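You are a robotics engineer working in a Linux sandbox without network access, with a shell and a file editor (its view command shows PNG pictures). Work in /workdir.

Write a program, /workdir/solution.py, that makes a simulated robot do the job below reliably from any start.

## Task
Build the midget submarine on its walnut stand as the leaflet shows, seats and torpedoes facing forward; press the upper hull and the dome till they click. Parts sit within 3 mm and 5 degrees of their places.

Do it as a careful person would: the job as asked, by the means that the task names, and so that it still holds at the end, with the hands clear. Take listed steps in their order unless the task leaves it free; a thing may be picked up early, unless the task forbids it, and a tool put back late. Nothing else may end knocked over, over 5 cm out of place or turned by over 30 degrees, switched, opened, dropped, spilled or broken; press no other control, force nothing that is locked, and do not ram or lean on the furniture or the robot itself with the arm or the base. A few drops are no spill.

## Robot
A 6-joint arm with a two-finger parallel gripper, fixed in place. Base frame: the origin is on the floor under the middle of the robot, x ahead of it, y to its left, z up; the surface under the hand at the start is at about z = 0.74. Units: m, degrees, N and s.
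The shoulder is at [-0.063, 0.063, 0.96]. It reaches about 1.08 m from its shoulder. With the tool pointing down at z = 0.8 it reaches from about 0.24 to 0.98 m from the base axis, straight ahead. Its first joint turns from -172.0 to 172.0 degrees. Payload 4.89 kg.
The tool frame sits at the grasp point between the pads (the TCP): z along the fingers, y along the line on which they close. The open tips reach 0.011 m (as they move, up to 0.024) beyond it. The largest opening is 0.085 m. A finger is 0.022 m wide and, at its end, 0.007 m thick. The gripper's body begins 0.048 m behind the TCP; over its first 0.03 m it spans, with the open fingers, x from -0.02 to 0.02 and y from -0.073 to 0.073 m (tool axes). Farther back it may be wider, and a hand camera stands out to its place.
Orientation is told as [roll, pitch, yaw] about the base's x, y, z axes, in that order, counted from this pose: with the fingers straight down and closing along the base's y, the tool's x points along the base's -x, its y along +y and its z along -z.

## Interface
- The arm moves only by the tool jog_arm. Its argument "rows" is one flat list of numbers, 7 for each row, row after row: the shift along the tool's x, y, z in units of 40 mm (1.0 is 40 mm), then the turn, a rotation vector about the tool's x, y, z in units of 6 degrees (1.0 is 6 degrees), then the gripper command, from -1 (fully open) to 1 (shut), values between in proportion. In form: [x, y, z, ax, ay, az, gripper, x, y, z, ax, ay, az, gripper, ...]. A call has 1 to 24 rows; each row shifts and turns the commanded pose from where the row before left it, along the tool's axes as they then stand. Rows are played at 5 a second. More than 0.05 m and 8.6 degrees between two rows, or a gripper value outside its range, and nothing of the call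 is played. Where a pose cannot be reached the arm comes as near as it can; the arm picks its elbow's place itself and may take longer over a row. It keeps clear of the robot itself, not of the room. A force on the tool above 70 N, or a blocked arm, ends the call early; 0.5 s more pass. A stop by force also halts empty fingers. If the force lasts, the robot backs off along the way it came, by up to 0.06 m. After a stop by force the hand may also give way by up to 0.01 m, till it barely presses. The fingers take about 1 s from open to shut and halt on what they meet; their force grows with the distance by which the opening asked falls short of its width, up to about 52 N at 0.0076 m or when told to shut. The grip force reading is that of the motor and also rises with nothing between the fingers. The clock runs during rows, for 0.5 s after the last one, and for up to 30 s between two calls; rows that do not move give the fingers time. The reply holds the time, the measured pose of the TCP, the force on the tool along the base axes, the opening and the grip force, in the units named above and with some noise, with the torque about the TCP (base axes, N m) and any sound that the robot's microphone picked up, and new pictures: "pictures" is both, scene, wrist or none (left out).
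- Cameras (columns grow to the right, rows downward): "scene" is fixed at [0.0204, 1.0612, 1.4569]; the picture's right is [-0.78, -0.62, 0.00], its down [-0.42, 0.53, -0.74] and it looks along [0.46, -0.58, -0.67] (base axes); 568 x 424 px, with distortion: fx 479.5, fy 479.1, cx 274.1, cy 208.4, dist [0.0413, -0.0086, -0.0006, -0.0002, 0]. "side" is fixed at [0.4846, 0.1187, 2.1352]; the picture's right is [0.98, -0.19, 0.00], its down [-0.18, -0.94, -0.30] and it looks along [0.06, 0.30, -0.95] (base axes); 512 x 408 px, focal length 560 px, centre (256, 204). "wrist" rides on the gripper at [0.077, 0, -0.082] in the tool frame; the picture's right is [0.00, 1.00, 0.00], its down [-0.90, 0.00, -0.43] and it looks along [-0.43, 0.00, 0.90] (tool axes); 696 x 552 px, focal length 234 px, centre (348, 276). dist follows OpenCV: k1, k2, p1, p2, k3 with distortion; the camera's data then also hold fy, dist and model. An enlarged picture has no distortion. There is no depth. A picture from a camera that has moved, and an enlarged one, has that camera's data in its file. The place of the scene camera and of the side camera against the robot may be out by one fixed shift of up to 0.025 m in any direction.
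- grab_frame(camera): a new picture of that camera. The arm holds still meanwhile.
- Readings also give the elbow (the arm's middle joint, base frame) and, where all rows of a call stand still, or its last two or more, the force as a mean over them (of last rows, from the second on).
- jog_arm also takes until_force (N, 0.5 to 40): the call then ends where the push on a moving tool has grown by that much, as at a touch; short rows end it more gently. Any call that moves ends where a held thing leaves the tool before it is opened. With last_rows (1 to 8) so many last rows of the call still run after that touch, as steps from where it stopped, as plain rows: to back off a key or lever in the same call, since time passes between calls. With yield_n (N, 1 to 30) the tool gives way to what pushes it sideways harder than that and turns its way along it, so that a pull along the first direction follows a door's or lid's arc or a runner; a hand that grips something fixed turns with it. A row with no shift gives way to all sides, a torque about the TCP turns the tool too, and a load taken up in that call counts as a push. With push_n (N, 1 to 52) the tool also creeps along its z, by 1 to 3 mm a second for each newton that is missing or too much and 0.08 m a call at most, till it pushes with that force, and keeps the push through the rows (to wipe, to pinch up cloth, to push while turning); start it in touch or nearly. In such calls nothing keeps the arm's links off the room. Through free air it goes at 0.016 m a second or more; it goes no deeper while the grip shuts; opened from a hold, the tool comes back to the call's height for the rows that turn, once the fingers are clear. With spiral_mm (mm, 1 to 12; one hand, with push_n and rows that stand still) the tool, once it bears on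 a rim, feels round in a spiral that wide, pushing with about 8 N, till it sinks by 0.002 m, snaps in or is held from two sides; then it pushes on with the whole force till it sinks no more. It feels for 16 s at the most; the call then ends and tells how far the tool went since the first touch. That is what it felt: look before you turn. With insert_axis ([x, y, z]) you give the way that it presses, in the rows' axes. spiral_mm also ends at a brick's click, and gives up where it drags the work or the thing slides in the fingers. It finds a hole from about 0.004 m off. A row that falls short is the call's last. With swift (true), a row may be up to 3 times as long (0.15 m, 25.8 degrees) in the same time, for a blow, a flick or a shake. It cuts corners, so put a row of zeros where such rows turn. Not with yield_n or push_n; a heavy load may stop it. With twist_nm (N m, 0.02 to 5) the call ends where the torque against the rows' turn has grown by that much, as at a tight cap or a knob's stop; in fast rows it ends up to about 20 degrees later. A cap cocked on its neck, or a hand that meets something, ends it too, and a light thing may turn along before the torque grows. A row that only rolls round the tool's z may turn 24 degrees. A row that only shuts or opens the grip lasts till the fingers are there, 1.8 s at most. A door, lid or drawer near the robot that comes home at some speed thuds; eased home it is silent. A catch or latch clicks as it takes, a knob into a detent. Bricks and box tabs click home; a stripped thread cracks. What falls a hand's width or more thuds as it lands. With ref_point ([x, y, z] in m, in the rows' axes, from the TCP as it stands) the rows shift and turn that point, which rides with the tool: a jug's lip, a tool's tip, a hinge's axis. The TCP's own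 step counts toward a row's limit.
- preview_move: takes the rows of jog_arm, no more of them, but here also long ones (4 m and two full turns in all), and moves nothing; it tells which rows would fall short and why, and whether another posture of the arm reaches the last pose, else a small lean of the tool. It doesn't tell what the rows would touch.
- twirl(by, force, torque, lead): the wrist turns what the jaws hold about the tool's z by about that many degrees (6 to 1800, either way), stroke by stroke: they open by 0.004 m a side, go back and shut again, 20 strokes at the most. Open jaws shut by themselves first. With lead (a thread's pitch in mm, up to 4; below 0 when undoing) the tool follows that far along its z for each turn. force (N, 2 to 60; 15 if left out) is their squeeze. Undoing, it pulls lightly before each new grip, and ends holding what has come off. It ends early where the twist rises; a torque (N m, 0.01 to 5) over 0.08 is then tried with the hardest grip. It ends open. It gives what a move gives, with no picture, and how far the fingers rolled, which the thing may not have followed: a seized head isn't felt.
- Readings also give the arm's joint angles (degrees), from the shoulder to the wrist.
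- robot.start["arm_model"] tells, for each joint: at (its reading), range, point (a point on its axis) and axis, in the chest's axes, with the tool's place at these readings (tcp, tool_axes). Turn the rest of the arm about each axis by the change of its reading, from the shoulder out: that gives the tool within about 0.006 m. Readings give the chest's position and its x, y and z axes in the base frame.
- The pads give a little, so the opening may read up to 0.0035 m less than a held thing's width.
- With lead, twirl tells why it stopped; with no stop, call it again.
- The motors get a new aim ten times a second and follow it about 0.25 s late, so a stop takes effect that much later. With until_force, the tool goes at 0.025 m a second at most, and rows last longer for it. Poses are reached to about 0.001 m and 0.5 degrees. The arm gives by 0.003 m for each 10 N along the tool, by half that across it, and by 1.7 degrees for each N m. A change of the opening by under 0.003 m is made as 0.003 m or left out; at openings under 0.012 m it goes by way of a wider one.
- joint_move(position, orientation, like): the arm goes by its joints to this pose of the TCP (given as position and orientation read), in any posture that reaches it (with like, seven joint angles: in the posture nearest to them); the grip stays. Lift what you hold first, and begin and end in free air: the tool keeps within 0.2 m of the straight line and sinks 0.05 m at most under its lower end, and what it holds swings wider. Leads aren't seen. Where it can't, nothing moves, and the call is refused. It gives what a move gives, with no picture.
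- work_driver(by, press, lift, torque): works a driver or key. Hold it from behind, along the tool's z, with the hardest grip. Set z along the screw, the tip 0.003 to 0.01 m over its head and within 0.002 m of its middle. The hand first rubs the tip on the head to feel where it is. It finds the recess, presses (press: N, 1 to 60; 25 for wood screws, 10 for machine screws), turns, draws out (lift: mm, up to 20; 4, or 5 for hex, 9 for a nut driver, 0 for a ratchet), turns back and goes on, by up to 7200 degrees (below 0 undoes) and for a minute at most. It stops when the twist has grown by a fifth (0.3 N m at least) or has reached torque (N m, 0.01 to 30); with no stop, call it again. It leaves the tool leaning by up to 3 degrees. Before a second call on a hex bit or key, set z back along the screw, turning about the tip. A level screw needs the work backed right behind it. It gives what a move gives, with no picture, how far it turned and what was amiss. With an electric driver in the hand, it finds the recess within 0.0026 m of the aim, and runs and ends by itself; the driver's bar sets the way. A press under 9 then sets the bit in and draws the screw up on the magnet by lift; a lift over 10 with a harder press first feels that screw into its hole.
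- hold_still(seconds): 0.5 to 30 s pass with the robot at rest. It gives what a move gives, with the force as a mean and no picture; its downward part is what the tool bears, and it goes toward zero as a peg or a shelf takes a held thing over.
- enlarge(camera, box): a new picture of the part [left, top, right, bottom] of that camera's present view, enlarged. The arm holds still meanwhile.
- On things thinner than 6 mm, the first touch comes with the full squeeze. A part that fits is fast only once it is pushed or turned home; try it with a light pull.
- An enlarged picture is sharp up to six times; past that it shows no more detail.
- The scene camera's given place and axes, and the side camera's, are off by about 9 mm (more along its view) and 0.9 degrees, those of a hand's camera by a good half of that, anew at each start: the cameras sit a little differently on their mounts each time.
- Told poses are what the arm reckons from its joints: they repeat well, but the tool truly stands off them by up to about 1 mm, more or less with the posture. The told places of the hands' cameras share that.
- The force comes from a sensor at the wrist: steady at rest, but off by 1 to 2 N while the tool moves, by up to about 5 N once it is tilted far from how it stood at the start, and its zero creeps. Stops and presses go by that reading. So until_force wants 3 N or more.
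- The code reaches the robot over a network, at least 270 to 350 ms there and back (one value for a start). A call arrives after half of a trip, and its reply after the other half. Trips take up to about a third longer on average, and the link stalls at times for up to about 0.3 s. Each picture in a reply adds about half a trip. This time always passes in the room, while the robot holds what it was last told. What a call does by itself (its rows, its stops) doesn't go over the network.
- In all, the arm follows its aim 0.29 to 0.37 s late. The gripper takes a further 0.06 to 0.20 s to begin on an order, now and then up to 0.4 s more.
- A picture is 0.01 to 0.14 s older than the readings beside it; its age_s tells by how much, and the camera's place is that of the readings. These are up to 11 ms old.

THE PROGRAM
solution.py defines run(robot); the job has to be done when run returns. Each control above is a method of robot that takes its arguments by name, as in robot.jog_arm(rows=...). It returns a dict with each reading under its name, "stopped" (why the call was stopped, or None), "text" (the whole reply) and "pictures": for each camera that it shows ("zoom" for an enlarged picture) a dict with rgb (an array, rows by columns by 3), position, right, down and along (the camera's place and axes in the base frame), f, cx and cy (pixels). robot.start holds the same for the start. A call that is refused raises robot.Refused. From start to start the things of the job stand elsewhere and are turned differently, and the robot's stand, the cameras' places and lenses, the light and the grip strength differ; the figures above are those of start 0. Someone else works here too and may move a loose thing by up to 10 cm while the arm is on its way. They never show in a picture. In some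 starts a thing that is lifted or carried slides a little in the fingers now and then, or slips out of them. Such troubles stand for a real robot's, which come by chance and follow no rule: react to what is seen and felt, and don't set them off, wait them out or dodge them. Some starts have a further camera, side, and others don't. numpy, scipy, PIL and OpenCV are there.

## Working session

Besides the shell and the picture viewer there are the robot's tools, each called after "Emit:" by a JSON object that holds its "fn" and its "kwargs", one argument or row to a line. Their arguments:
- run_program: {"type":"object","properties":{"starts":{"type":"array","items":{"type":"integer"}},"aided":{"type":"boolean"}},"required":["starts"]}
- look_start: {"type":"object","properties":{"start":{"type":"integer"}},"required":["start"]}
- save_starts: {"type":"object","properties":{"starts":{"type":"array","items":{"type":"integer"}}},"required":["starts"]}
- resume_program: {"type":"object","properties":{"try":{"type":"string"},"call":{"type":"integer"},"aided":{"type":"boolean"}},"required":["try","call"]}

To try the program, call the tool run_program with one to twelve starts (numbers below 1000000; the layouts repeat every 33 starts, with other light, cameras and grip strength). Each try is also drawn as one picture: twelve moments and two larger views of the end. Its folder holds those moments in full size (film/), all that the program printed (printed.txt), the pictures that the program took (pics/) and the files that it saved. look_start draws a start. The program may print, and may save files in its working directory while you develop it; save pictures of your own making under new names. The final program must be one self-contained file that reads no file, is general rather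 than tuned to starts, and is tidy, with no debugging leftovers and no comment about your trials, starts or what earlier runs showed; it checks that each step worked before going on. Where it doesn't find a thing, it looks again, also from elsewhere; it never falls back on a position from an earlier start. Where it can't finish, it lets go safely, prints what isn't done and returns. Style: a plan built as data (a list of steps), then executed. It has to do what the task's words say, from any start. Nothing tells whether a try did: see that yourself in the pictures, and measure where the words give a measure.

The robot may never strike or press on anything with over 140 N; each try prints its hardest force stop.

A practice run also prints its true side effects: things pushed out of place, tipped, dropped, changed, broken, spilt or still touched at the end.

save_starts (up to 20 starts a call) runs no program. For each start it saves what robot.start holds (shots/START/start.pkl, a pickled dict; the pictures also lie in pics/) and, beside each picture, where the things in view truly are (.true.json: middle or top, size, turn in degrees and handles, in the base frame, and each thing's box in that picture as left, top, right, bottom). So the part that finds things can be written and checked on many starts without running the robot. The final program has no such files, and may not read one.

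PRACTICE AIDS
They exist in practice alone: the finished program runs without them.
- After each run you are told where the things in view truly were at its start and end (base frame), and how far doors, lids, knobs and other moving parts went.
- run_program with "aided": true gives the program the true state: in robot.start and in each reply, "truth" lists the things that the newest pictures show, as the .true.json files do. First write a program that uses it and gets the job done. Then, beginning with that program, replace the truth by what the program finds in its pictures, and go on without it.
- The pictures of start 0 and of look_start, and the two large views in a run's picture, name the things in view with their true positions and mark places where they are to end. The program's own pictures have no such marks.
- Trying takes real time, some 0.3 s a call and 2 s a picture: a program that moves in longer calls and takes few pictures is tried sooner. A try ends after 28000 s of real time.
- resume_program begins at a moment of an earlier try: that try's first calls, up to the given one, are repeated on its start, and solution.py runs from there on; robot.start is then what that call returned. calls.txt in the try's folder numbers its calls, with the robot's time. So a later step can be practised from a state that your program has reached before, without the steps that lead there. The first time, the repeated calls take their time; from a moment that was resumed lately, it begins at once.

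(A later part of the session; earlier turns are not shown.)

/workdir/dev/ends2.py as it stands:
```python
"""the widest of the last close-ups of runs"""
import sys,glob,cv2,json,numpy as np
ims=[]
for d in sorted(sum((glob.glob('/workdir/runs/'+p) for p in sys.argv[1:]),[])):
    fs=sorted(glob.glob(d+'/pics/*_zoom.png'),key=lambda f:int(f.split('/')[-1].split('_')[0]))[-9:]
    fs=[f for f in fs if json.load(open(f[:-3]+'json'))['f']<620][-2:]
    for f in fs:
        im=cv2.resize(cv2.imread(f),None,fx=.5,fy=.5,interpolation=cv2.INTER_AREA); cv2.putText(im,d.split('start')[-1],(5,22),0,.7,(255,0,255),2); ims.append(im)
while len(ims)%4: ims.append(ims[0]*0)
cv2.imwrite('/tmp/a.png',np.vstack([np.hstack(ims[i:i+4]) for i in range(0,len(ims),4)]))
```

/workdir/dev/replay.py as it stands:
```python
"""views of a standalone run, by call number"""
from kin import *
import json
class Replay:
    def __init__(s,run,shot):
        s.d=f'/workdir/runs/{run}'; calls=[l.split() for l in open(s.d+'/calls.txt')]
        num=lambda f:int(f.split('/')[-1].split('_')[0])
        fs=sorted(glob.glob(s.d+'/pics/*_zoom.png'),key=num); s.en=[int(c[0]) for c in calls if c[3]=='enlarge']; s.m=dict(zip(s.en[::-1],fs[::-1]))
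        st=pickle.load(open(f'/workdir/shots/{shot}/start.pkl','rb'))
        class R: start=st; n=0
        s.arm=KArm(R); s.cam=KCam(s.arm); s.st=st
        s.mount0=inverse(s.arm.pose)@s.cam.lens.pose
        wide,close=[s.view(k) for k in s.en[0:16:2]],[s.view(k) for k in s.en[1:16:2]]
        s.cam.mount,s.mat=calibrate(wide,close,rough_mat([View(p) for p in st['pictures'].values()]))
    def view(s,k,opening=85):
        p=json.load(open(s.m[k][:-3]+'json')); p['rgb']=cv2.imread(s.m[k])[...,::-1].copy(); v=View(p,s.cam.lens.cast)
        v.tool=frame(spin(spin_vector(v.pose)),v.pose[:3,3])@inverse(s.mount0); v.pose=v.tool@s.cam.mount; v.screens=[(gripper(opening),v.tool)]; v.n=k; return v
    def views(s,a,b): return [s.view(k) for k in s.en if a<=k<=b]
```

```bash
cd /workdir; cat src/80_scout.py src/90_build.py
```

```text
# ---------------------------------------------------------------- looking for things and at them

# Spots on the mat with the heading, slant and rise from which they are seen to calibrate the camera.
CALIBRATION = (((-200, -20), -70, 35, 20), ((0, -30), -145, 30, 20), ((0, 0), -95, 35, 15), ((-280, 20), 0, 15, 10),
               ((0, -60), 0, -5, 5), ((280, 20), 0, 15, 10), ((200, -20), 80, 35, 20), ((0, -30), 140, 30, 20))
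# Rows across the mat with their least slant, and the stations along each.
SWEEP = ((-110, 15, (400, 200, 0, -200, -400)), (120, 5, (-400, -200, 0, 200, 400)))
OUTSKIRTS = ((300, 15, (450, 280, -280, -450, -620)), (100, 5, (-650,)), (-100, 5, (-650,)))
# The parts of the bench, by centre and extent, that are searched one by one for a thing that is hard to find.
TILES = [((x, y), (150, 135)) for x in (-390, -130, 130, 390) for y in (-80, 160)]
OUTER_TILES = [((x, 370), (170, 100)) for x in (-620, -300, 330)] + [((-650, y), (130, 135)) for y in (-80, 160)]
UNDERSIDE = np.array([(x, y, 23) for x in range(-115, 116, 23) for y in (20, 40, 60)])  # of the boat, on the stand
HEAP = 125  # how high over the mat a fallen part may lie
SURE = 0.55  # the worth from which a find needs no second thought


def heading_of(mat):
    return np.degrees(np.arctan2(mat[1, 1], mat[0, 1]))


def find_mat(arm, camera):
    """Calibrates the camera on the mat and returns the mat's frame; each time it fails, it looks from elsewhere."""
    views = [View(picture) for picture in arm.robot.start["pictures"].values()]
    for veer in (0, 15, -15, 30):
        with contextlib.suppress(Trouble):
            mat, wide, close = rough_mat(views), [], []
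            for spot, heading, slant, rise in CALIBRATION:
                pose = camera.stance(carry(mat, (*spot, 0)), heading_of(mat) + heading + veer, slant, 270, rise)
                if arm.linkage.reaches(pose[None])[0]:
                    arm.move(pose)
                    wide.append(camera.shoot())
                    close.append(camera.shoot((174, 30), 2))
            views += wide
            camera.mount, mat = calibrate(wide, close, mat)
            return mat
    raise Trouble("the camera could not be calibrated on the mat")


class Scout:
    """Keeps the bench's record of things true to what the camera sees."""

    def __init__(self, camera, pilot):
        self.camera, self.pilot, self.bench, self.arm = camera, pilot, pilot.bench, pilot.arm
        self.headings = itertools.cycle((0, 25, -25, 60, -60))
        self.phantoms, self.tiles = [], TILES

    def usable(self, poses):
        poses = np.array(poses)
        poses = poses[self.arm.linkage.reaches(poses, 8)]
        return poses[self.pilot.gaps(poses, 30) >= 30] if len(poses) else poses

    def sweep(self, rows):
        """Pictures of the mat and of the table round it, each time from other sides."""
        views, mat, heading = [], self.bench.mat, heading_of(self.bench.mat) + next(self.headings)
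        for across, least, stations in rows:
            for along in stations:
                poses = self.usable([self.camera.stance(carry(mat, (along, across, 0)), heading, slant, distance, 15)
                                     for distance in (265, 340) for slant in range(least, 50, 5)])
                if len(poses):
                    self.pilot.travel(poses[0])
                    views += [self.camera.shoot((left, 50), 2) for left in
                              (174 if along < -300 else 348, 174 if along > 300 else 0)]
        return views

    def take_stock(self, focus=None):
        """Looks the bench over, most closely round a focus.

        If something stays missing, it looks again, also under the boat and farther out on the table.
        """
        for again in (False, True):
            views = [] if focus is None else self.close_ups(padded(focus[None], 70), 3)
            if again and (stand := self.bench.one(STAND)):
                views += self.close_ups(carry(stand.pose, UNDERSIDE), 4)
            self.tiles = TILES + OUTER_TILES * again
            self.account(views + self.sweep(SWEEP + OUTSKIRTS * again), focus)
            if not self.bench.missing():
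                break

    def account(self, views, focus):
        """Finds anew whatever the views do not show where it was."""
        bench = self.bench
        if bench.leaflet is None:
            bench.leaflet = find_leaflet(views, bench.mat)
            if bench.leaflet:
                bench.add_fixture(bench.leaflet, bench.mat)
        evidence = [Evidence(view, bench.mat) for view in views]
        for item in evidence if bench.leaflet else ():
            item.cover(bench.leaflet, bench.mat)
        stand, lost = bench.one(STAND), []
        for thing in [thing for thing in bench.things if thing.root is not stand]:
            find = judge(thing.kind, thing.pose, evidence, bench.without(thing))
            if not plausible(find) or find.worth < 0.6 * thing.worth:
                bench.things.remove(thing)
                lost.append(thing)
        if stand:
            self.follow(stand, evidence)
        for thing, item in itertools.product(bench.things, evidence):
            item.explain(thing)
        doubtful = []
        for kind in bench.missing():
            if (thing := self.seek(kind, evidence, lost, focus)) and thing.worth < SURE - 0.1:
                doubtful.append(thing)
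        self.note_rests(evidence)
        if stand := bench.one(STAND):
            self.survey(stand)
        for thing in doubtful:
            for _ in range(3):
                with contextlib.suppress(Trouble):
                    self.examine(thing)
                if thing in bench.things or not (thing := self.seek(thing.kind, evidence, lost, focus)):
                    break

    def note_rests(self, evidence):
        for rest in find_rests(evidence, self.bench.mat):
            if self.bench.rest_at(rest.middle) is None:
                self.bench.add_fixture(rest, np.eye(4))

    def uncover(self, points):
        """Looks where a large part has lain, for the rests that it hid."""
        self.note_rests([Evidence(view, self.bench.mat, self.bench.things) for view in self.close_ups(points, 3)])

    def follow(self, stand, evidence):
        """Finds the stand with all that is built on it, in case it was moved."""
        bench, whole = self.bench.without(*stand.family), stand.joined(stand.family)
        find = judge(whole, stand.pose, evidence, bench)
        if not convincing(find):
            find = search(whole, evidence, bench)
        if not plausible(find):
            raise Trouble("the stand is not in sight")
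        stand.move(find.pose)

    def finds(self, kind, evidence, lost, focus):
        """Searches for a thing: where it was or belongs, round the focus, on the boat, and all over the bench."""
        bench, stand = self.bench, self.bench.one(STAND)
        yield search(kind, evidence, bench)
        guesses = [thing.pose for thing in lost if thing.kind is kind]
        if kind is PERISCOPE:
            guesses += [shift(*rest.middle[:2], bench.mat[2, 3]) for rest in find_rests(evidence, bench.mat)]
        for step in PLAN:
            if step.kind is kind and (carrier := bench.one(step.carrier)) and not carrier.bears(step.place):
                guesses.append(carrier.pose @ shift(step.place))
        for guess in guesses:
            yield judge(kind, guess, evidence, bench, (5, 3, 2, 1.2, 0.7))
        heaps = [] if focus is None else [(focus, (40, 40, HEAP)), (focus, (100, 100, HEAP))]
        if stand and focus is not None:
            heaps += [(carry(stand.pose, (x, 35, 0)), (110, 90, HEAP)) for x in (-100, 90)]
        for centre, extent in heaps:
            yield search(kind, evidence, bench, carry(inverse(bench.mat), centre)[:2], extent)
        for tile in self.tiles:
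            yield search(kind, evidence, bench, *tile)

    def seek(self, kind, evidence, lost, focus):
        """Puts the best find of a kind on record, if there is one; those far off the mat count for less.

        Finds that did not bear a closer look are passed over, till nothing else is left.
        """
        def rank(find):
            middle = carry(inverse(bench.mat) @ find.pose, kind.shape.middle)
            return find.worth - 0.003 * max((np.abs(middle[:2]) - MAT[:2]).max() - 30, 0)

        bench, best = self.bench, None
        fresh = [item.without([thing for thing in self.phantoms if thing.kind is kind]) for item in evidence]
        for find in self.finds(kind, fresh, lost, focus):
            best = max(best or find, find, key=rank)
            if rank(best) > SURE:
                break
        if not plausible(best):
            self.phantoms = [thing for thing in self.phantoms if thing.kind is not kind]
            return None
        thing = Thing(kind, kind.nearest_twin(best.pose, bench.mat), best.worth)
        bench.things.append(thing)
        for item in evidence:
            item.explain(thing)
        return thing

    def stances(self, points, count, *left_out):
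        """Tool poses from which some points are in plain sight, each from another side."""
        target = (points.min(0) + points.max(0)) / 2
        distance = 150 + 0.6 * np.linalg.norm(points - target, axis=1).max()
        poses = self.usable([self.camera.stance(target, heading, slant, distance + extra, np.clip(35 - slant, 0, 20))
                             for heading in range(0, 360, 20) for slant in (20, 38, 55, 68) for extra in (0, 50, 110)])
        if not len(poses):
            raise Trouble("there is no place to look from")
        near = [(shape, pose) for shape, pose in self.bench.blockers(*left_out)
                if np.linalg.norm(carry(pose, shape.middle) - target) < shape.radius + 150]
        sights = (poses @ self.camera.mount)[:, :3, 3] - target
        worth = np.array([1.5 * np.mean(~hidden(points, target + sight, near)) - np.linalg.norm(sight) / 300
                          - abs(angle(sight, Z) - 42) / 100 for sight in sights])
        chosen, here, sides = [], self.arm.pose, unit(sights[:, :2])
        for _ in range(count):
            spread = np.min([np.minimum(np.linalg.norm(sides - sides[k], axis=1), 1.35) for k in chosen] or [0], axis=0)
            joints = self.arm.linkage.solve(np.r_[[here], poses])[0]
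            chosen.append(np.argmax(worth + spread - np.abs(joints[1:] - joints[0]).max(1) / 600))
            here = poses[chosen[-1]]
        return poses[chosen]

    def close_ups(self, points, count, *left_out):
        views = []
        self.pilot.open_hand()
        for pose in self.stances(points, count, *left_out):
            self.pilot.travel(pose)
            views.append(self.camera.frame_up(padded(points, 14)))
        return views

    def examine(self, thing):
        """Measures a loose thing from close by, and from all round if it is tipped, unclear or has moved."""
        tipped = angle(thing.pose[:3, 2], Z) > 10 and thing.kind.axle is not X
        for count in (4, 4, 4) if tipped else (2, 4, 4, 4):
            before, views = thing.pose, self.close_ups(thing.points, count, thing)
            find = self.recognise(thing, views)
            pose = lettering_up(find.pose, views) if thing.kind is NAMEPLATE else find.pose
            thing.move(thing.kind.nearest_twin(pose, before))
            if thing.kind.same(pose, before, 10, 181 if count > 2 else 30) and (count > 2 or find.support > 0.55):
                return thing.move(self.measure(thing, views).pose)
        raise Trouble(f"the {thing.kind.name} cannot be made out")

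    def recognise(self, thing, views):
        """Finds a loose thing in close-ups of where it was; if it is not there, it is struck from the record."""
        bench, kind = self.bench.without(thing), thing.kind
        evidence = [Evidence(view, bench.mat, bench.things) for view in views]
        find = judge(kind, thing.pose, evidence, bench)
        for extent in ((50, 50), (50, 50, HEAP)):
            if not convincing(find):
                find = search(kind, evidence, bench, carry(inverse(bench.mat), thing.middle)[:2], extent)
        find = disambiguate(kind, find, evidence, bench, thorough=True)
        if not convincing(find):
            self.bench.things.remove(thing)
            self.phantoms.append(thing)
            raise Trouble(f"the {kind.name} is not where it was")
        return find

    def measure(self, thing, views):
        """Fits a thing freely, from where it is thought to be."""
        return best_fit(thing.kind.shape, thing.pose, views, self.bench.blockers(thing),
                        hops_along(*thing.pose[:3, :3].T), slack=(4, 4, 4, 5, 5, 5))

    def confirm(self, part, place, views):
        """A part's fit: square in its place, unless it clearly lies otherwise. The boat as a whole may heel."""
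        square = fit(part.kind.shape, part.kind.nearest_twin(place, part.pose), views, self.bench.blockers(part),
                     (2, 1.5, 1, 0.7), (0.2, 0.2, 0.2, 0.01, 0.01, 0.5))
        odds = -1 if part.kind is LOWER_HULL else 0.22
        free = self.measure(part, views) if square.support < 0.9 - odds else square
        return square if square.support > free.support - odds else free

    def align(self, thing, views, *left_out):
        """Shifts the stand on the mat till a thing of the assembly, with what is mounted on it, fits the views."""
        parts = [part for part in thing.family if part not in left_out]
        found = best_fit(thing.joined(parts).shape, thing.pose, views, self.bench.blockers(*parts),
                         hops_along(*thing.pose[:3, :2].T, lengths=(3,)), slack=(3, 3, 0.01, 0.001, 0.001, 1))
        if found.support < 0.4:
            raise Trouble(f"the {thing.kind.name} is not where it should be")
        thing.root.move(found.pose @ inverse(thing.pose) @ thing.root.pose)

    def survey(self, stand):
        """Measures the stand itself from all round; it is taken to lie flat on the mat."""
        flat = swing(stand.pose[:3, 2], Z) @ frame(stand.pose[:3, :3])
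        stand.move(shift(*stand.pose[:2, 3], self.bench.mat[2, 3]) @ flat)
        self.align(stand, self.close_ups(stand.points, 3, *stand.family), *stand.family[1:])

    def in_view(self, thing):
        """Whether other things leave most of a thing open to the camera, from where the hand now is."""
        eye = (self.arm.pose @ self.camera.mount)[:3, 3]
        return hidden(carry(thing.pose, thing.kind.coarse_skin), eye, self.bench.blockers(thing)).mean() < 0.5

    def sight(self, thing, points):
        """Places a thing as it lies from where the hand now is: by its own edges, or by all that is joined to it."""
        for subject, room, enough in ((thing, 0, 0.42), (thing.root, 60, 0.34)):
            kind = subject.joined(subject.family) if room else thing.kind
            view = self.camera.frame_up(padded(points, room))
            pivot = carry(inverse(subject.pose), points.mean(0))
            found = fit(kind.shape, subject.pose, [view], self.bench.blockers(*subject.family if room else [thing]),
                        (2.5, 1.5, 1, 0.7), (0.6, 0.6, 0.02 if thing.root.kind is STAND else 0.15, 0.001, 0.001, 0.5), pivot=pivot)
            moved = apart(found.pose @ shift(pivot), subject.pose @ shift(pivot))
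            if found.support > enough and found.length > 40 and np.all(np.less(moved, (2.5, 3))):
                return thing.root.move(found.pose @ inverse(subject.pose) @ thing.root.pose)
        raise Trouble(f"the {thing.kind.name} is not where it was")

    def sight_load(self, doubt=0.0):
        """Measures how the load sits between the fingers; tells whether it has slid.

        From one picture, a slide downwards looks much like a shift across. So the load is taken to sit
        as it was gripped, or else to have sunk, or else to have turned too, unless the edges say otherwise.
        """
        arm, kind, guess, closing = self.arm, self.arm.load.kind, self.arm.load_pose, self.arm.pose[:3, 1]
        view = self.camera.frame_up(padded(carry(guess, kind.outermost), 12))
        view.screens.pop()
        down = unit(closing * closing[2] - Z)
        pivot = carry(arm.hold, (0, 0, tip_depth(arm.opening) - 5))
        fitting = dict(shape=kind.shape, guess=guess, views=[view], blockers=(), pivot=pivot, blind=closing)
        sliding = dict(fitting, drift=0.3, axes=np.array([np.cross(closing, down), closing, down]).T)
        turns = [about(carry(guess, pivot), turn(closing, degrees)) for degrees in (5, -5, 12, -12)]
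        fits = (fit(**fitting, reaches=(2.5, 1.5, 1, 0.6), slack=(0.5, 0.5, 0.1, 0.1, 0.5, 0.1), axes=arm.pose[:3, :3]),
                best_fit(**sliding, hops=hops_along(down), slack=(0.03, 0.3, 8, 0.3, 0.5, 0.3)),
                best_fit(**sliding, hops=(hops_along(down) + turns) * 2, slack=(0.03, 0.3, 8, 0.3, 10, 0.3)))
        strayed = np.linalg.norm(carry(fits[0].pose, pivot) - carry(guess, pivot)) > 0.9
        choice = np.argmax([found.support - odds * (1 - doubt) for found, odds in zip(fits, (0.3 * strayed, 0.12, 0.24))])
        if fits[choice].support < (0.35 if choice else 0.25) or not kind.same(fits[choice].pose, guess, 20, 30):
            raise Trouble(f"the {kind.name} has shifted in the fingers")
        arm.hold = inverse(fits[choice].pose) @ arm.pose
        return choice > 0


def lettering_up(pose, views):
    """The nameplate's pose, or that pose upside down if the lettering lies in its lower half."""
    def roughness(pose):
        x, z = np.meshgrid(np.arange(-29, 29, 0.5), np.arange(14.3, 17.5, 0.5))
        strips = [sample(view.shades, view.project(carry(pose, np.stack(
            [x, 0 * x + 2.04 * np.sign(carry(inverse(pose), view.eye)[1]), z], -1)))) for view in views]
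        return np.percentile(np.abs(np.diff(strips, axis=2)).mean(-1), 70, axis=(1, 2)).sum()

    flipped = pose @ half_turn(X, NAMEPLATE.shape.middle)
    return flipped if roughness(flipped) > roughness(pose) else pose


def padded(points, by):
    return (points[:, None] + by * np.r_[np.eye(3), -np.eye(3)]).reshape(-1, 3)


def plausible(find):
    return find.worth > 0.1


def convincing(find):
    return find.worth > 0.15 and find.support > 0.4


# ---------------------------------------------------------------- carrying out the plan

TRIES_PER_STEP = 12
TOLERANCE = (2.4, 4.0)
MOST_HEEL = 1.5
SNAGS = (Trouble, ValueError, IndexError, cv2.error)


class Builder:
    """Works through the steps of the plan."""

    def __init__(self, scout):
        self.scout, self.fitter, self.bench, self.arm = scout, Fitter(scout), scout.bench, scout.arm
        self.done, self.clicks_before, self.tries = {}, {}, Counter()
        self.surveyed, self.focus = False, None

    def left(self):
        return [step for step in PLAN if step.label not in self.done]

    def silent(self, step):
        """Whether the step's click is still to be heard."""
        return bool(step.click) and self.arm.clicks == self.clicks_before.setdefault(step.label, self.arm.clicks)

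    def flaws(self):
        """What is amiss with the finished boat."""
        hull = self.done[LOWER_HULL.name]
        seated = LOWER_HULL.same(hull.pose, hull.carrier.pose @ shift(BOAT_PLACE), 3, 5)
        return [f"the click of the {step.label}" for step in PLAN if self.silent(step)] + ["the boat's seating"] * (not seated)

    def build(self):
        """Goes on till the plan is done and reviewed, or one step has failed too often; returns what is not done."""
        while True:
            step = next(iter(self.left()), None)
            label = step.label if step else "last look"
            self.tries[label] += 1
            if self.tries[label] > TRIES_PER_STEP:
                return [step.label for step in self.left()] or [label]
            try:
                if not self.surveyed:
                    self.fitter.withdraw()
                    self.scout.take_stock(self.focus)
                if not self.surveyed or not step or step.kind is UPPER_HULL:
                    self.review()
                self.surveyed = True
                if not step:
                    return self.flaws()
                self.advance(step)
            except SNAGS as snag:
                print(f"{label}: {snag}")
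                self.surveyed, self.focus = False, np.r_[self.arm.pose[:2, 3], self.bench.mat[2, 3] + 20]

    def advance(self, step):
        """Carries the step's part once: to its place or, if it has to be turned over, to a spot on the mat."""
        bench, fitter = self.bench, self.fitter
        carrier = bench.one(step.carrier)
        loose = [thing for thing in bench.things if thing.kind is step.kind and not thing.carrier]
        if not carrier or not loose:
            raise Trouble(f"the {(step.kind if carrier else step.carrier).name} is not in sight")
        place = carrier.pose @ shift(step.place)
        if step.kind is LOWER_HULL:
            self.make_room(Thing(LOWER_HULL, place))
        part = min(loose, key=lambda thing: apart(thing.pose, place)[0])
        bed = part.points
        if not step.kind.same(part.pose, place, 6, 10) or not self.check(step, part, carrier):
            self.scout.examine(part)
            self.clicks_before[step.label] = self.arm.clicks
            goals = np.array([goal for twin in step.kind.twins for goal in variants(step.kind, place @ twin, 2.5)])
            whim = max(self.tries[step.label] - 3, 0)
            plan = plan_carry(bench, self.arm.linkage, part, goals, place[:3, :3] @ step.way, whim)
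            if not plan.final:
                return fitter.carry_aside(part, plan)
            fitter.take(part, plan)
            fitter.insert(step, carrier, inverse(carrier.pose) @ plan.goal)
            fitter.let_go(plan.release)
        if self.silent(step):
            fitter.click(carrier.pose @ shift(step.place) @ shift(step.click))
            self.tries[step.label, "press"] += 1
        if not self.check(step, part, carrier):
            raise Trouble("it does not sit in its place")
        if self.silent(step) and self.tries[step.label, "press"] < 3:
            raise Trouble("it has not clicked")
        part.carrier, self.done[step.label] = carrier, part
        carrier.riders.append(part)
        if step.kind in (LOWER_HULL, UPPER_HULL):
            self.scout.uncover(bed)

    def make_room(self, hull):
        """Carries the loose parts aside that would be hard to get at under the hull."""
        def cost(part):
            return rate_holds(bench, linkage, part, holds_of(part.kind), np.array(variants(part.kind, part.pose)), PICK).cost.min()

        bench, linkage = self.bench, self.arm.linkage
        for part in [thing for thing in bench.things if thing.kind.small and not thing.carrier]:
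            if LOWER_HULL.shape.clearance(carry(inverse(hull.pose), part.points), 70).min() < 70:
                bench.things.append(hull)
                hampered = cost(part)
                bench.things.remove(hull)
                if hampered > cost(part) + 1.2:
                    self.scout.examine(part)
                    spots = lay_bys(bench, part, [-part.pose[2, :3], *steady_downs(part.kind)])
                    goals = spots[self.tries[LOWER_HULL.name] % len(spots) - 1]
                    self.fitter.carry_aside(part, plan_carry(bench, linkage, part, goals, -Z))

    def sits(self, step, part, carrier, views):
        """Whether the views show the part in its place."""
        place = carrier.pose @ shift(step.place)
        found = self.scout.confirm(part, place, views)
        if found.support > 0.4 and found.length > 25:
            part.move(found.pose)
            return step.kind.same(part.pose, place, *TOLERANCE)
        return False

    def check(self, step, part, carrier):
        """Whether a close look shows the part in its place."""
        views = self.scout.close_ups(padded(part.points, 8), 2, *part.family)
        with contextlib.suppress(Trouble):
            self.scout.align(carrier, views)
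        return self.sits(step, part, carrier, views)

    def review(self):
        """Looks over all that is mounted: rights the boat, and takes up anew what has left its place."""
        scout, stand, hull = self.scout, self.bench.one(STAND), self.done.get(LOWER_HULL.name)
        if not hull:
            return
        for _ in range(4):
            views = scout.close_ups(np.concatenate([thing.points for thing in stand.family]), 4, *stand.family)
            hull.move(scout.measure(hull, views).pose)
            if abs(90 - angle(hull.pose[:3, 1], Z)) < MOST_HEEL or self.tries["righting"] > 5:
                break
            self.tries["righting"] += 1
            self.fitter.right(hull)
        shut_in = [step.label for step in PLAN if step.place[2] == POCKET_FLOOR and UPPER_HULL.name in self.done]
        for step in PLAN:
            part = self.done.get(step.label)
            if part and step.kind not in (LOWER_HULL, UPPER_HULL) and step.label not in shut_in:
                pose = part.pose
                in_place = self.sits(step, part, part.carrier, views)
                part.move(pose)
                if not in_place and not self.check(step, part, part.carrier):
                    self.undo(part)
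                    raise Trouble(f"the {step.label} has left its place")

    def undo(self, part):
        """Counts a part, and all that was mounted on it, as loose again."""
        part.carrier.riders.remove(part)
        for thing in part.family:
            self.done = {label: other for label, other in self.done.items() if other is not thing}
            thing.carrier, thing.riders = None, []

    def retire(self):
        """Lets go of whatever is held and raises the hand clear of the work."""
        with contextlib.suppress(*SNAGS):
            self.fitter.withdraw()
            pilot = self.scout.pilot
            pilot.travel(pilot.raised(self.arm.pose, self.bench.mat[2, 3] + 230))


def run(robot):
    arm = Arm(robot)
    camera = Camera(arm)
    try:
        bench = Bench(find_mat(arm, camera))
    except Trouble as trouble:
        print(f"Nothing is done: {trouble}.")
        return
    builder = Builder(Scout(camera, Pilot(arm, bench)))
    left = builder.build()
    builder.retire()
    print(f"Not done: {', '.join(left)}." if left else "The submarine is built.")
```

```bash
cd /workdir; cat dev/t33.py; python dev/ends2.py '044_*'; cat runs/044_start5020/printed.txt; cat runs/044_start5029/printed.txt; ls runs/004_start0 runs/00[1-4]*/pics 2>/dev/null | head -80
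```

```text
from replay import *
r=Replay('044_start5020',5020); _,b,d=state('038_start6020',max(int(f.split('ck')[-1][:-4]) for f in glob.glob('/workdir/runs/038_start6020/ck*.pkl')))
bench=Bench(r.mat); stand=Thing(STAND,shift(*(np.array([548,544])-0),r.mat[2,3])@turn(Z,-45)); 
hm=LOWER_HULL.shape.middle; stand.pose=stand.pose@shift(-BOAT_PLACE[0]-hm[0],-BOAT_PLACE[1],0); bench.things=[stand]; done={}
for st in PLAN:
    c=bench.one(st.carrier); t=Thing(st.kind,c.pose@shift(st.place)); t.carrier=c; c.riders.append(t); bench.things.append(t); done[st.label]=t
sc=Scout(r.cam,Pilot(r.arm,bench)); B=Builder(sc); hull=done['lower hull']; np_=done['nameplate']
V=r.views(801,808); sc.align(stand,V,*stand.family[1:]); hull.move(sc.measure(hull,V).pose); print('hull vs stand',rel(stand.pose@shift(BOAT_PLACE),hull.pose))
print('wide'); p=np_.pose; print(B.sits(PLAN[0],np_,stand,V)); np_.move(p)
pickle.dump(dump_bench(bench),open('/tmp/b5020.pkl','wb')); s0=stand.pose
for a,b in ((810,812),(1510,1512),(1514,1516)):
    print('close',a); V=r.views(a,b); stand.move(s0); np_.move(stand.pose@shift(PLAN[0].place))
    with contextlib.suppress(Trouble): sc.align(stand,V)
    print(B.sits(PLAN[0],np_,stand,V))
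upper hull: the upper hull is not where it was
last look: the air mast has left its place
last look: the nameplate has left its place
nameplate: the fingers did not close on it
nameplate: there is no way to hold it
nameplate: there is no way to hold it
nameplate: there is no way to hold it
nameplate: there is no way to hold it
nameplate: there is no way to hold it
nameplate: there is no way to hold it
nameplate: there is no way to hold it
nameplate: there is no way to hold it
nameplate: there is no way to hold it
nameplate: there is no way to hold it
Not done: nameplate.
fore bulkhead: it does not sit in its place
last look: the periscope has left its place
periscope: the periscope is not where it was
The submarine is built.
runs/004_start0:
big.png
calls.txt
film
film.png
printed.txt
solution.py
```

View /tmp/a.png

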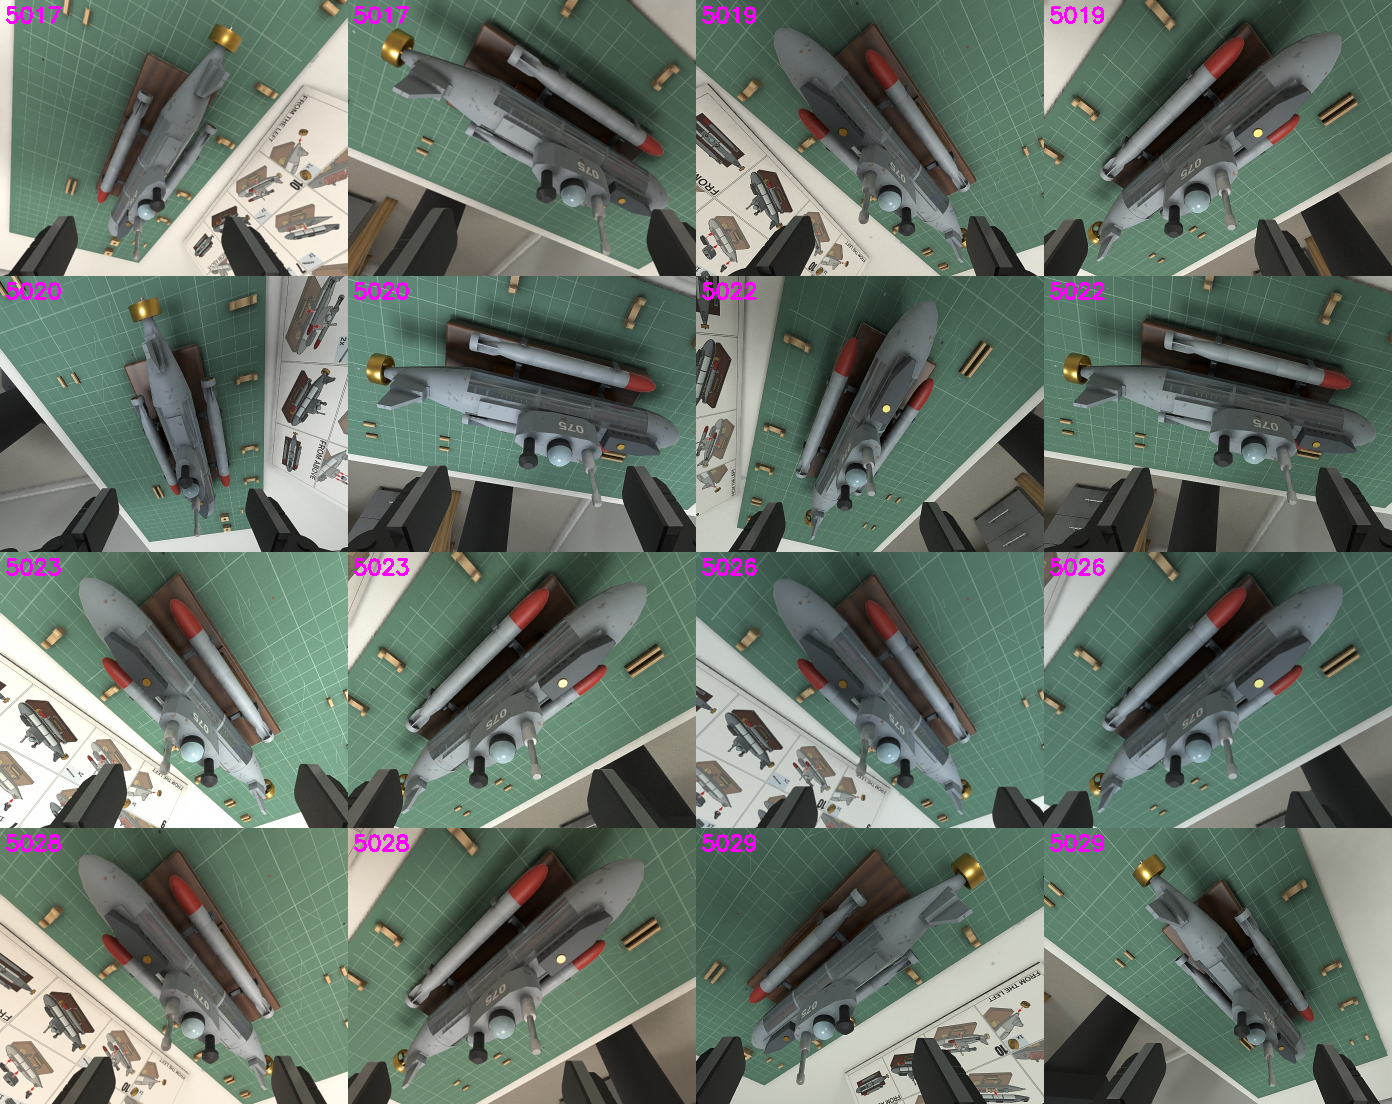

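```bash
cd /workdir; ls pics | head -30; ls pics | wc -l; ls runs | head -30; ls dev | tr '\n' ' '; ls /tmp/*.png | tr '\n' ' '
```

```text
0
003_start0
004_start0
005_start9
006_start9
007_start9
008_start10
008_start2
008_start27
008_start9
009_start9
010_start9
011_start9
012_start9
013_start9
014_start9
015_start9
016_start9
017_start9
018_start9
019_start9
020_start9
021_start9
022_start9
023_start9
024_start9
025_start1
025_start23
025_start5
025_start9
026_start0
__pycache__ bycall.py cal.py cal9.pkl col.pkl colours.py d_stand.py data.py dims.py e.py ed.py ends.py ends2.py fitdims.py fits.pkl kin.py labels.pkl lib.py look.py m1.py m2.py m3.py m4.py mc.py meas.py p.sh presheet.py q.sh replay.py sheet.py show.py sol.py solution_dev.py solution_sab.py solution_sab_035.py solution_v033.py solution_v039.py solution_v042.py t10.py t11.py t12.py t13.py t14.py t15.py t16.py t17.py t18.py t19.py t2.py t20.py t21.py t22.py t23.py t24.py t25.py t26.py t27.py t28.py t29.py t3.py t30.py t31.py t32.py t33.py t4.py t5.py t6.py t7.py t8.py t9.py t_cal.py t_cal2.py t_cov.py t_loc.py t_loc2.py t_plan.py t_search.py tools.py tubes.py v1.py views9.pkl wrap.py x_dome.py /tmp/a.png /tmp/b.png /tmp/lay0.png /tmp/lay1.png /tmp/lay2.png /tmp/scene.png /tmp/side.png /tmp/wrist.png 
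```

```bash
cd /workdir; for d in runs/003_start0 runs/004_start0 runs/005_start9 runs/006_start9 runs/044_start5019; do echo $d; ls $d | tr '\n' ' '; ls $d/pics 2>/dev/null | wc -l; done; ls runs/044_start5019/pics | head -70 | tr '\n' ' '; cat runs/004_start0/solution.py | head -60
```

```text
runs/003_start0
calls.txt film film.png printed.txt solution.py 0
runs/004_start0
big.png calls.txt film film.png printed.txt solution.py 0
runs/005_start9
calls.txt film film.png log.pkl pics printed.txt solution.py 96
runs/006_start9
calls.txt film film.png log.pkl printed.txt solution.py 0
runs/044_start5019
calls.txt film film.png pics printed.txt solution.py 428
000_scene.json 000_scene.png 000_side.json 000_side.png 000_wrist.json 000_wrist.png 002_zoom.json 002_zoom.png 003_zoom.json 003_zoom.png 006_zoom.json 006_zoom.png 007_zoom.json 007_zoom.png 009_zoom.json 009_zoom.png 010_zoom.json 010_zoom.png 013_zoom.json 013_zoom.png 014_zoom.json 014_zoom.png 016_zoom.json 016_zoom.png 017_zoom.json 017_zoom.png 020_zoom.json 020_zoom.png 021_zoom.json 021_zoom.png 023_zoom.json 023_zoom.png 025_zoom.json 025_zoom.png 027_zoom.json 027_zoom.png 028_zoom.json 028_zoom.png 031_zoom.json 031_zoom.png 032_zoom.json 032_zoom.png 034_zoom.json 034_zoom.png 035_zoom.json 035_zoom.png 038_zoom.json 038_zoom.png 039_zoom.json 039_zoom.png 041_zoom.json 041_zoom.png 042_zoom.json 042_zoom.png 045_zoom.json 045_zoom.png 046_zoom.json 046_zoom.png 048_zoom.json 048_zoom.png 049_zoom.json 049_zoom.png 052_zoom.json 052_zoom.png 053_zoom.json 053_zoom.png 055_zoom.json 055_zoom.png 056_zoom.json 056_zoom.png import sys; sys.path.insert(0,'/workdir/dev')
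from lib import *
import cv2
def run(robot):
    a=Arm(robot)
    a.go(uv(0,0.85,1.05),rot('z',45)@rot('y',-25)@R0)
    r=robot.grab_frame(camera='wrist'); p1=r['pictures']['wrist']
    a.go(uv(-0.03,0.95,1.02),rot('z',45)@rot('y',-25)@R0)
    print(a.last['text'])
    r=robot.grab_frame(camera='wrist'); p2=r['pictures']['wrist']
    big=np.zeros((552*6,696*6,3),'u1')
    for j in range(1,5):
        for i in range(1,5):
            r=robot.enlarge(camera='wrist',box=[i*116,j*92,i*116+116,j*92+92])
            big[j*552:j*552+552,i*696:i*696+696]=r['pictures']['zoom']['rgb']
    cv2.imwrite('big.png',big[::-1,::-1,::-1])
```

```bash
cd /workdir; python -c "
import cv2,numpy as np
b=cv2.imread('runs/004_start0/big.png'); print(b.shape)
b=b[552:552*5,696:696*5]
cv2.imwrite('/tmp/b.png',cv2.resize(b,None,fx=.5,fy=.5,interpolation=cv2.INTER_AREA))"
```

```text
(3312, 4176, 3)
```

View /tmp/b.png

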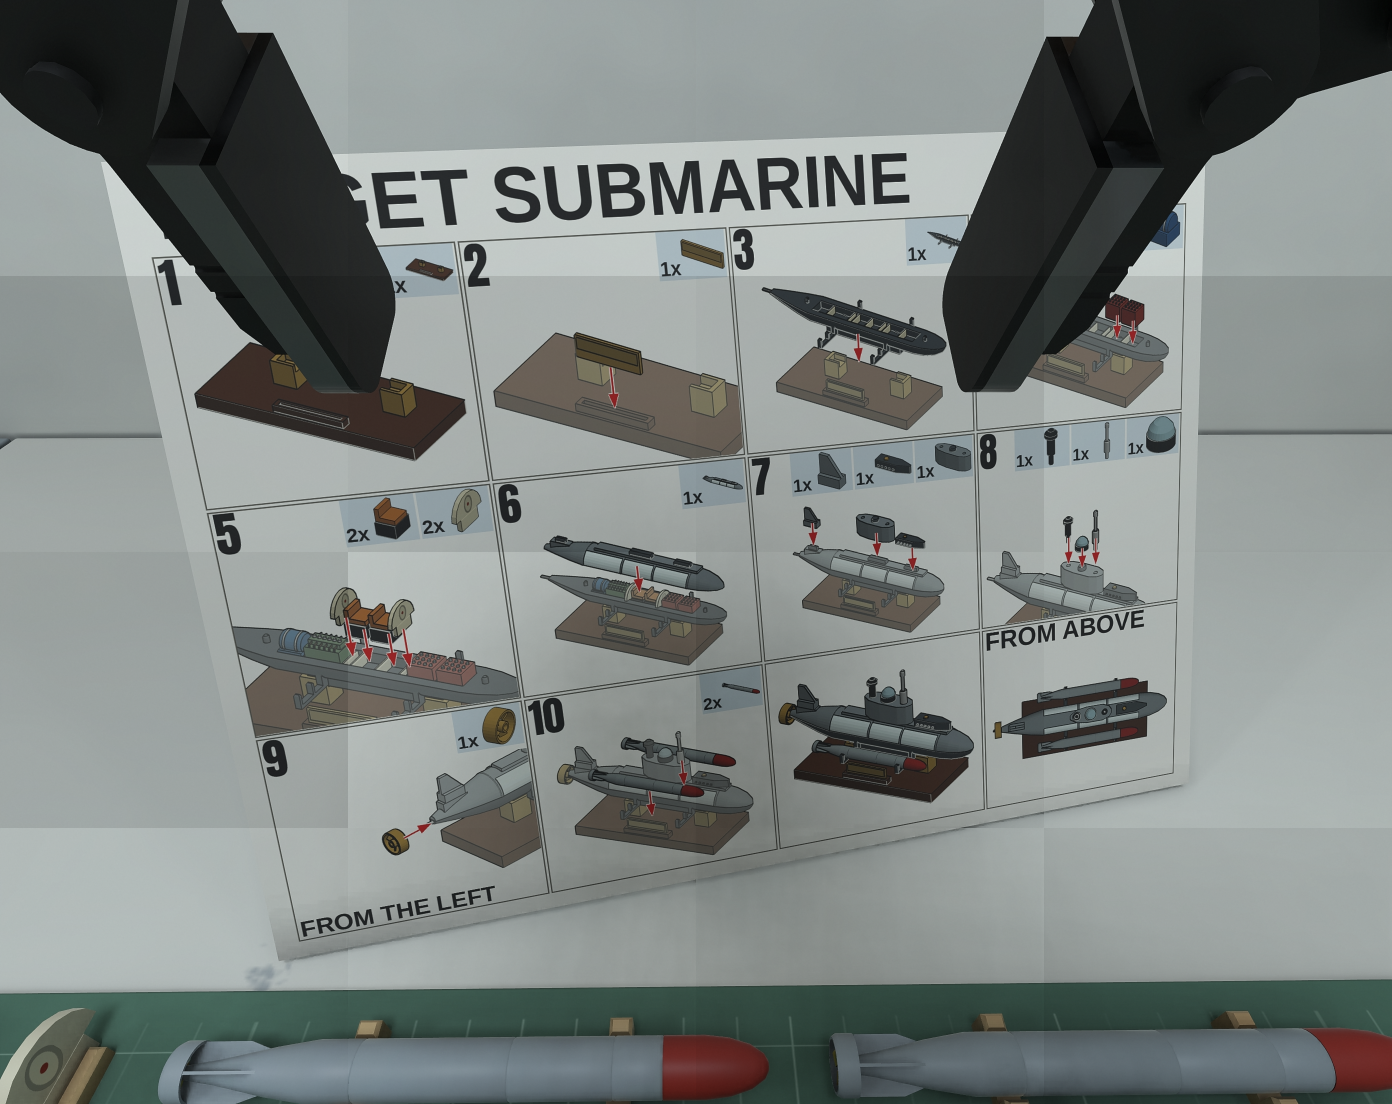

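```bash
cd /workdir; grep -n "nameplate" -A8 src/20_kit.py | head -40; cat src/50_fit.py; cd dev; OMP_NUM_THREADS=1 timeout 500 python t33.py
```

```text
117:def nameplate():
118-    yield Solid(np.r_[box(35, 2.04, (1.35, 23.4)), box(34, 1, (0, 0))], "brass")
119-
120-
121-def torpedo():
122-    yield Solid(lathe(X, [(-92.5, 1.5), (-66.8, 7.15), (-52.6, 9.08), (65.8, 9.08)]), "grey")
123-    yield Solid(lathe(X, [(65.8, 9.08), (80.6, 8.94), (89.2, 8.03), (96.3, 6.03), (101.3, 2.8)]), "red")
124-    yield Solid(rod(X, (-99.6, -92.5), 9.05), "grey")
125-


# ---------------------------------------------------------------- fitting a model to pictures

Fit = namedtuple("Fit", "pose support length")


def hidden(points, eye, blockers):
    """Which points lie behind other things, given as (shape, pose)."""
    behind = np.zeros(len(points), bool)
    for shape, pose in blockers:
        origin, local = carry(inverse(pose), eye), carry(inverse(pose), points)
        behind |= shape.cast(origin, unit(local - origin))[0] < np.linalg.norm(local - origin, axis=1) - 0.3
    return behind


def seen_outline(shape, pose, view, blockers, spacing):
    outline = shape.outline(carry(inverse(pose), view.eye), spacing)
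    points = carry(pose, outline.points)
    seen = view.shows(view.project(points), 4)
    seen[seen] = ~hidden(points[seen], view.eye, [*view.screens, *blockers])
    return Outline(*(column[seen] for column in outline))


def edge_offsets(view, points, along, across, reach):
    """How far across from each point the picture shows an edge, and how clearly."""
    pixel = np.median(np.linalg.norm(points - view.eye, axis=1)) / view.f
    step = max(pixel / 2, reach / 25)
    width = max(2, round(max(1.5 * pixel, reach / 8) / step))
    steps = np.arange(-int(reach / step) - width - 1, int(reach / step) + width + 2) * step
    pixels = view.project(points[:, None, None] + across[:, None, None] * steps[:, None, None]
                          + along[:, None, None] * np.array([-0.4, 0, 0.4])[:, None])
    sums = np.cumsum(np.pad(sample(view.shades, pixels).mean(2), ((0, 0), (1, 0), (0, 0))), 1)
    means = (sums[:, width:] - sums[:, :-width]) / width
    change = means[:, width + 1:] - means[:, :-width - 1]
    change = np.linalg.norm(change - 0.6 * change.mean(2, keepdims=True), axis=2)
    before, here, after = change[:, :-2], change[:, 1:-1], change[:, 2:]
    steps = steps[width + 1:-width - 1]
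    peaks = here * ((here >= before) & (here > after))
    pick = np.arange(len(points)), (peaks / (peaks + 1) * np.exp(-(steps / reach) ** 2)).argmax(1)
    fraction = (before - after)[pick] / (2 * (before - 2 * here + after)[pick] - 1e-9)
    strength = peaks[pick] ** 2
    return steps[pick[1]] + np.clip(fraction, -1, 1) * step, strength / (strength + 0.2) * (strength > 0.015)


def fit(shape, guess, views, blockers=(), reaches=(3, 2, 1.2, 0.7), slack=(10, 10, 10, 30, 30, 30), axes=np.eye(3),
        drift=1.0, pivot=None, blind=np.zeros(3)):
    """Moves a shape till its edges lie on those in the pictures.

    The slack tells how far the guess may be off along the axes and about them at the pivot, in millimetres
    and degrees. Each camera may drift along its line of sight, and a little across it where there are
    several. Edges that only tell the place along the blind direction do not count as support.
    """
    pose, drifts, pivot = guess, np.zeros((len(views), 3)), shape.middle if pivot is None else pivot
    hold = np.eye(6 + drifts.size)
    hold[:3, :3] = axes / np.square(slack[:3]) @ axes.T
    hold[3:6, 3:6] = axes / np.radians(slack[3:]) ** 2 @ axes.T
    firm = 25 if len(views) > 1 else 1e4
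    spacing = np.clip(shape.radius / 25, 0.9, 3.5)
    for stage, reach in enumerate(reaches):
        if stage % 2 == 0:
            outlines = [seen_outline(shape, pose, view, blockers, spacing) for view in views]
        middle, rows = carry(pose, pivot), []
        for k, (view, (points, along, across)) in enumerate(zip(views, outlines)):
            if len(points) > 5:
                points, along, across = carry(pose, points), along @ pose[:3, :3].T, across @ pose[:3, :3].T
                own, sight = slice(6 + 3 * k, 9 + 3 * k), unit(points.mean(0) - view.eye)
                hold[own, own] = firm * np.eye(3) + (drift ** -2 - firm) * np.outer(sight, sight)
                slopes = np.c_[across, np.cross(points - middle, across), np.zeros((len(points), drifts.size))]
                slopes[:, own] = -across
                grain = np.linalg.norm(points - view.eye, axis=1) / view.f
                found = edge_offsets(view, points - drifts[k], along, across, max(reach, 1.5 * grain.min()))
                rows.append((slopes, *found, grain))
        if not rows:
            return Fit(guess, 0.0, 0.0)
        slopes, offsets, clarity, grain = map(np.concatenate, zip(*rows))
        gone = np.r_[middle - carry(guess, pivot), spin_vector(pose @ inverse(guess)), drifts.ravel()]
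        change, tolerance = np.zeros(len(gone)), np.maximum(0.35 * reach, 0.6 * grain)
        for _ in range(6):
            weights = clarity / (1 + ((offsets - slopes @ change) / tolerance) ** 2) ** 2 / (0.1 + grain ** 2)
            weighted = slopes.T * weights
            change = np.linalg.solve(weighted @ slopes + hold, weighted @ offsets - hold @ gone)
        pose = shift(change[:3]) @ about(middle, frame(spin(change[3:6]))) @ pose
        drifts += change[6:].reshape(-1, 3)
    close = np.exp(-((offsets - slopes @ change) / np.maximum(0.35, grain)) ** 2)
    counts = 1.001 - (slopes[:, :3] @ blind) ** 2
    return Fit(pose, np.average(close * np.minimum(2 * clarity, 1), weights=counts), counts.sum() * spacing / len(views))


def merit(found):
    """The length of the edges that were found, less a share for those that were not."""
    return (found.support - 0.35) * found.length


def best_fit(shape, guess, views, blockers, hops, **options):
    """Fits from the guess, and again from beside the best fit so far, since edges may catch on their neighbours."""
    best = fit(shape, guess, views, blockers, **options)
    for hop in hops:
        trial = fit(shape, hop @ best.pose, views, blockers, **options)
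        if trial.support > best.support and merit(trial) > merit(best) + 0.02 * best.length:
            best = trial
    return best


def hops_along(*axes, lengths=(3, 6, 3)):
    return [shift(axis * length * side) for length in lengths for axis in axes for side in SIDES]
    align whole #808: t[ 0.03 -3.6   0.  ] r[0.   0.   0.18] sup 0.75 len 423
    measure lower hull #808: t[ 0.17  0.21 -0.29] r[ 0.02 -0.09  0.01] sup 0.74 len 682
hull vs stand t[ 0.17  0.21 -0.29] r[ 0.02 -0.09  0.01]
wide
    square nameplate #808: t[-0.    0.15  0.05] r[-0.  -0.   0.1] sup 0.41 len 19
    measure nameplate #808: t[2.   1.2  0.39] r[-3.12  1.84  0.76] sup 0.90 len 38
  RESULT nameplate FREE t[2.   1.2  0.39] r[-3.12  1.84  0.76] 0.90/38
False
close 810
    align whole #812: t[-0.02 -0.17  0.  ] r[-0.    0.   -0.05] sup 0.58 len 1052
    square nameplate #812: t[-0.05  0.34  0.36] r[-0.   0.  -0.2] sup 0.62 len 140
    measure nameplate #812: t[-0.85  3.84  0.53] r[-1.73  0.68  0.58] sup 0.85 len 174
  RESULT nameplate FREE t[-0.85  3.84  0.53] r[-1.73  0.68  0.58] 0.85/174
False
close 1510
    align whole #1512: t[-0.07  2.54  0.  ] r[ 0.   -0.    0.04] sup 0.55 len 1154
    square nameplate #1512: t[ 0.03  0.02 -0.03] r[ 0.    0.   -0.04] sup 0.46 len 158
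    measure nameplate #1512: t[-0.2   0.35  4.25] r[-7.55  0.02 -0.03] sup 0.92 len 171
  RESULT nameplate FREE t[-0.2   0.35  4.25] r[-7.55  0.02 -0.03] 0.92/171
False
close 1514
    align whole #1516: t[-0.23  2.77  0.  ] r[ 0.    0.   -0.07] sup 0.59 len 1189
    square nameplate #1516: t[ 0.01  0.34 -0.08] r[-0.   -0.   -0.01] sup 0.59 len 139
    measure nameplate #1516: t[-0.03 -2.53 -0.49] r[-17.82  -0.51  -0.53] sup 0.90 len 96
  RESULT nameplate FREE t[-0.03 -2.53 -0.49] r[-17.82  -0.51  -0.53] 0.90/96
False
```

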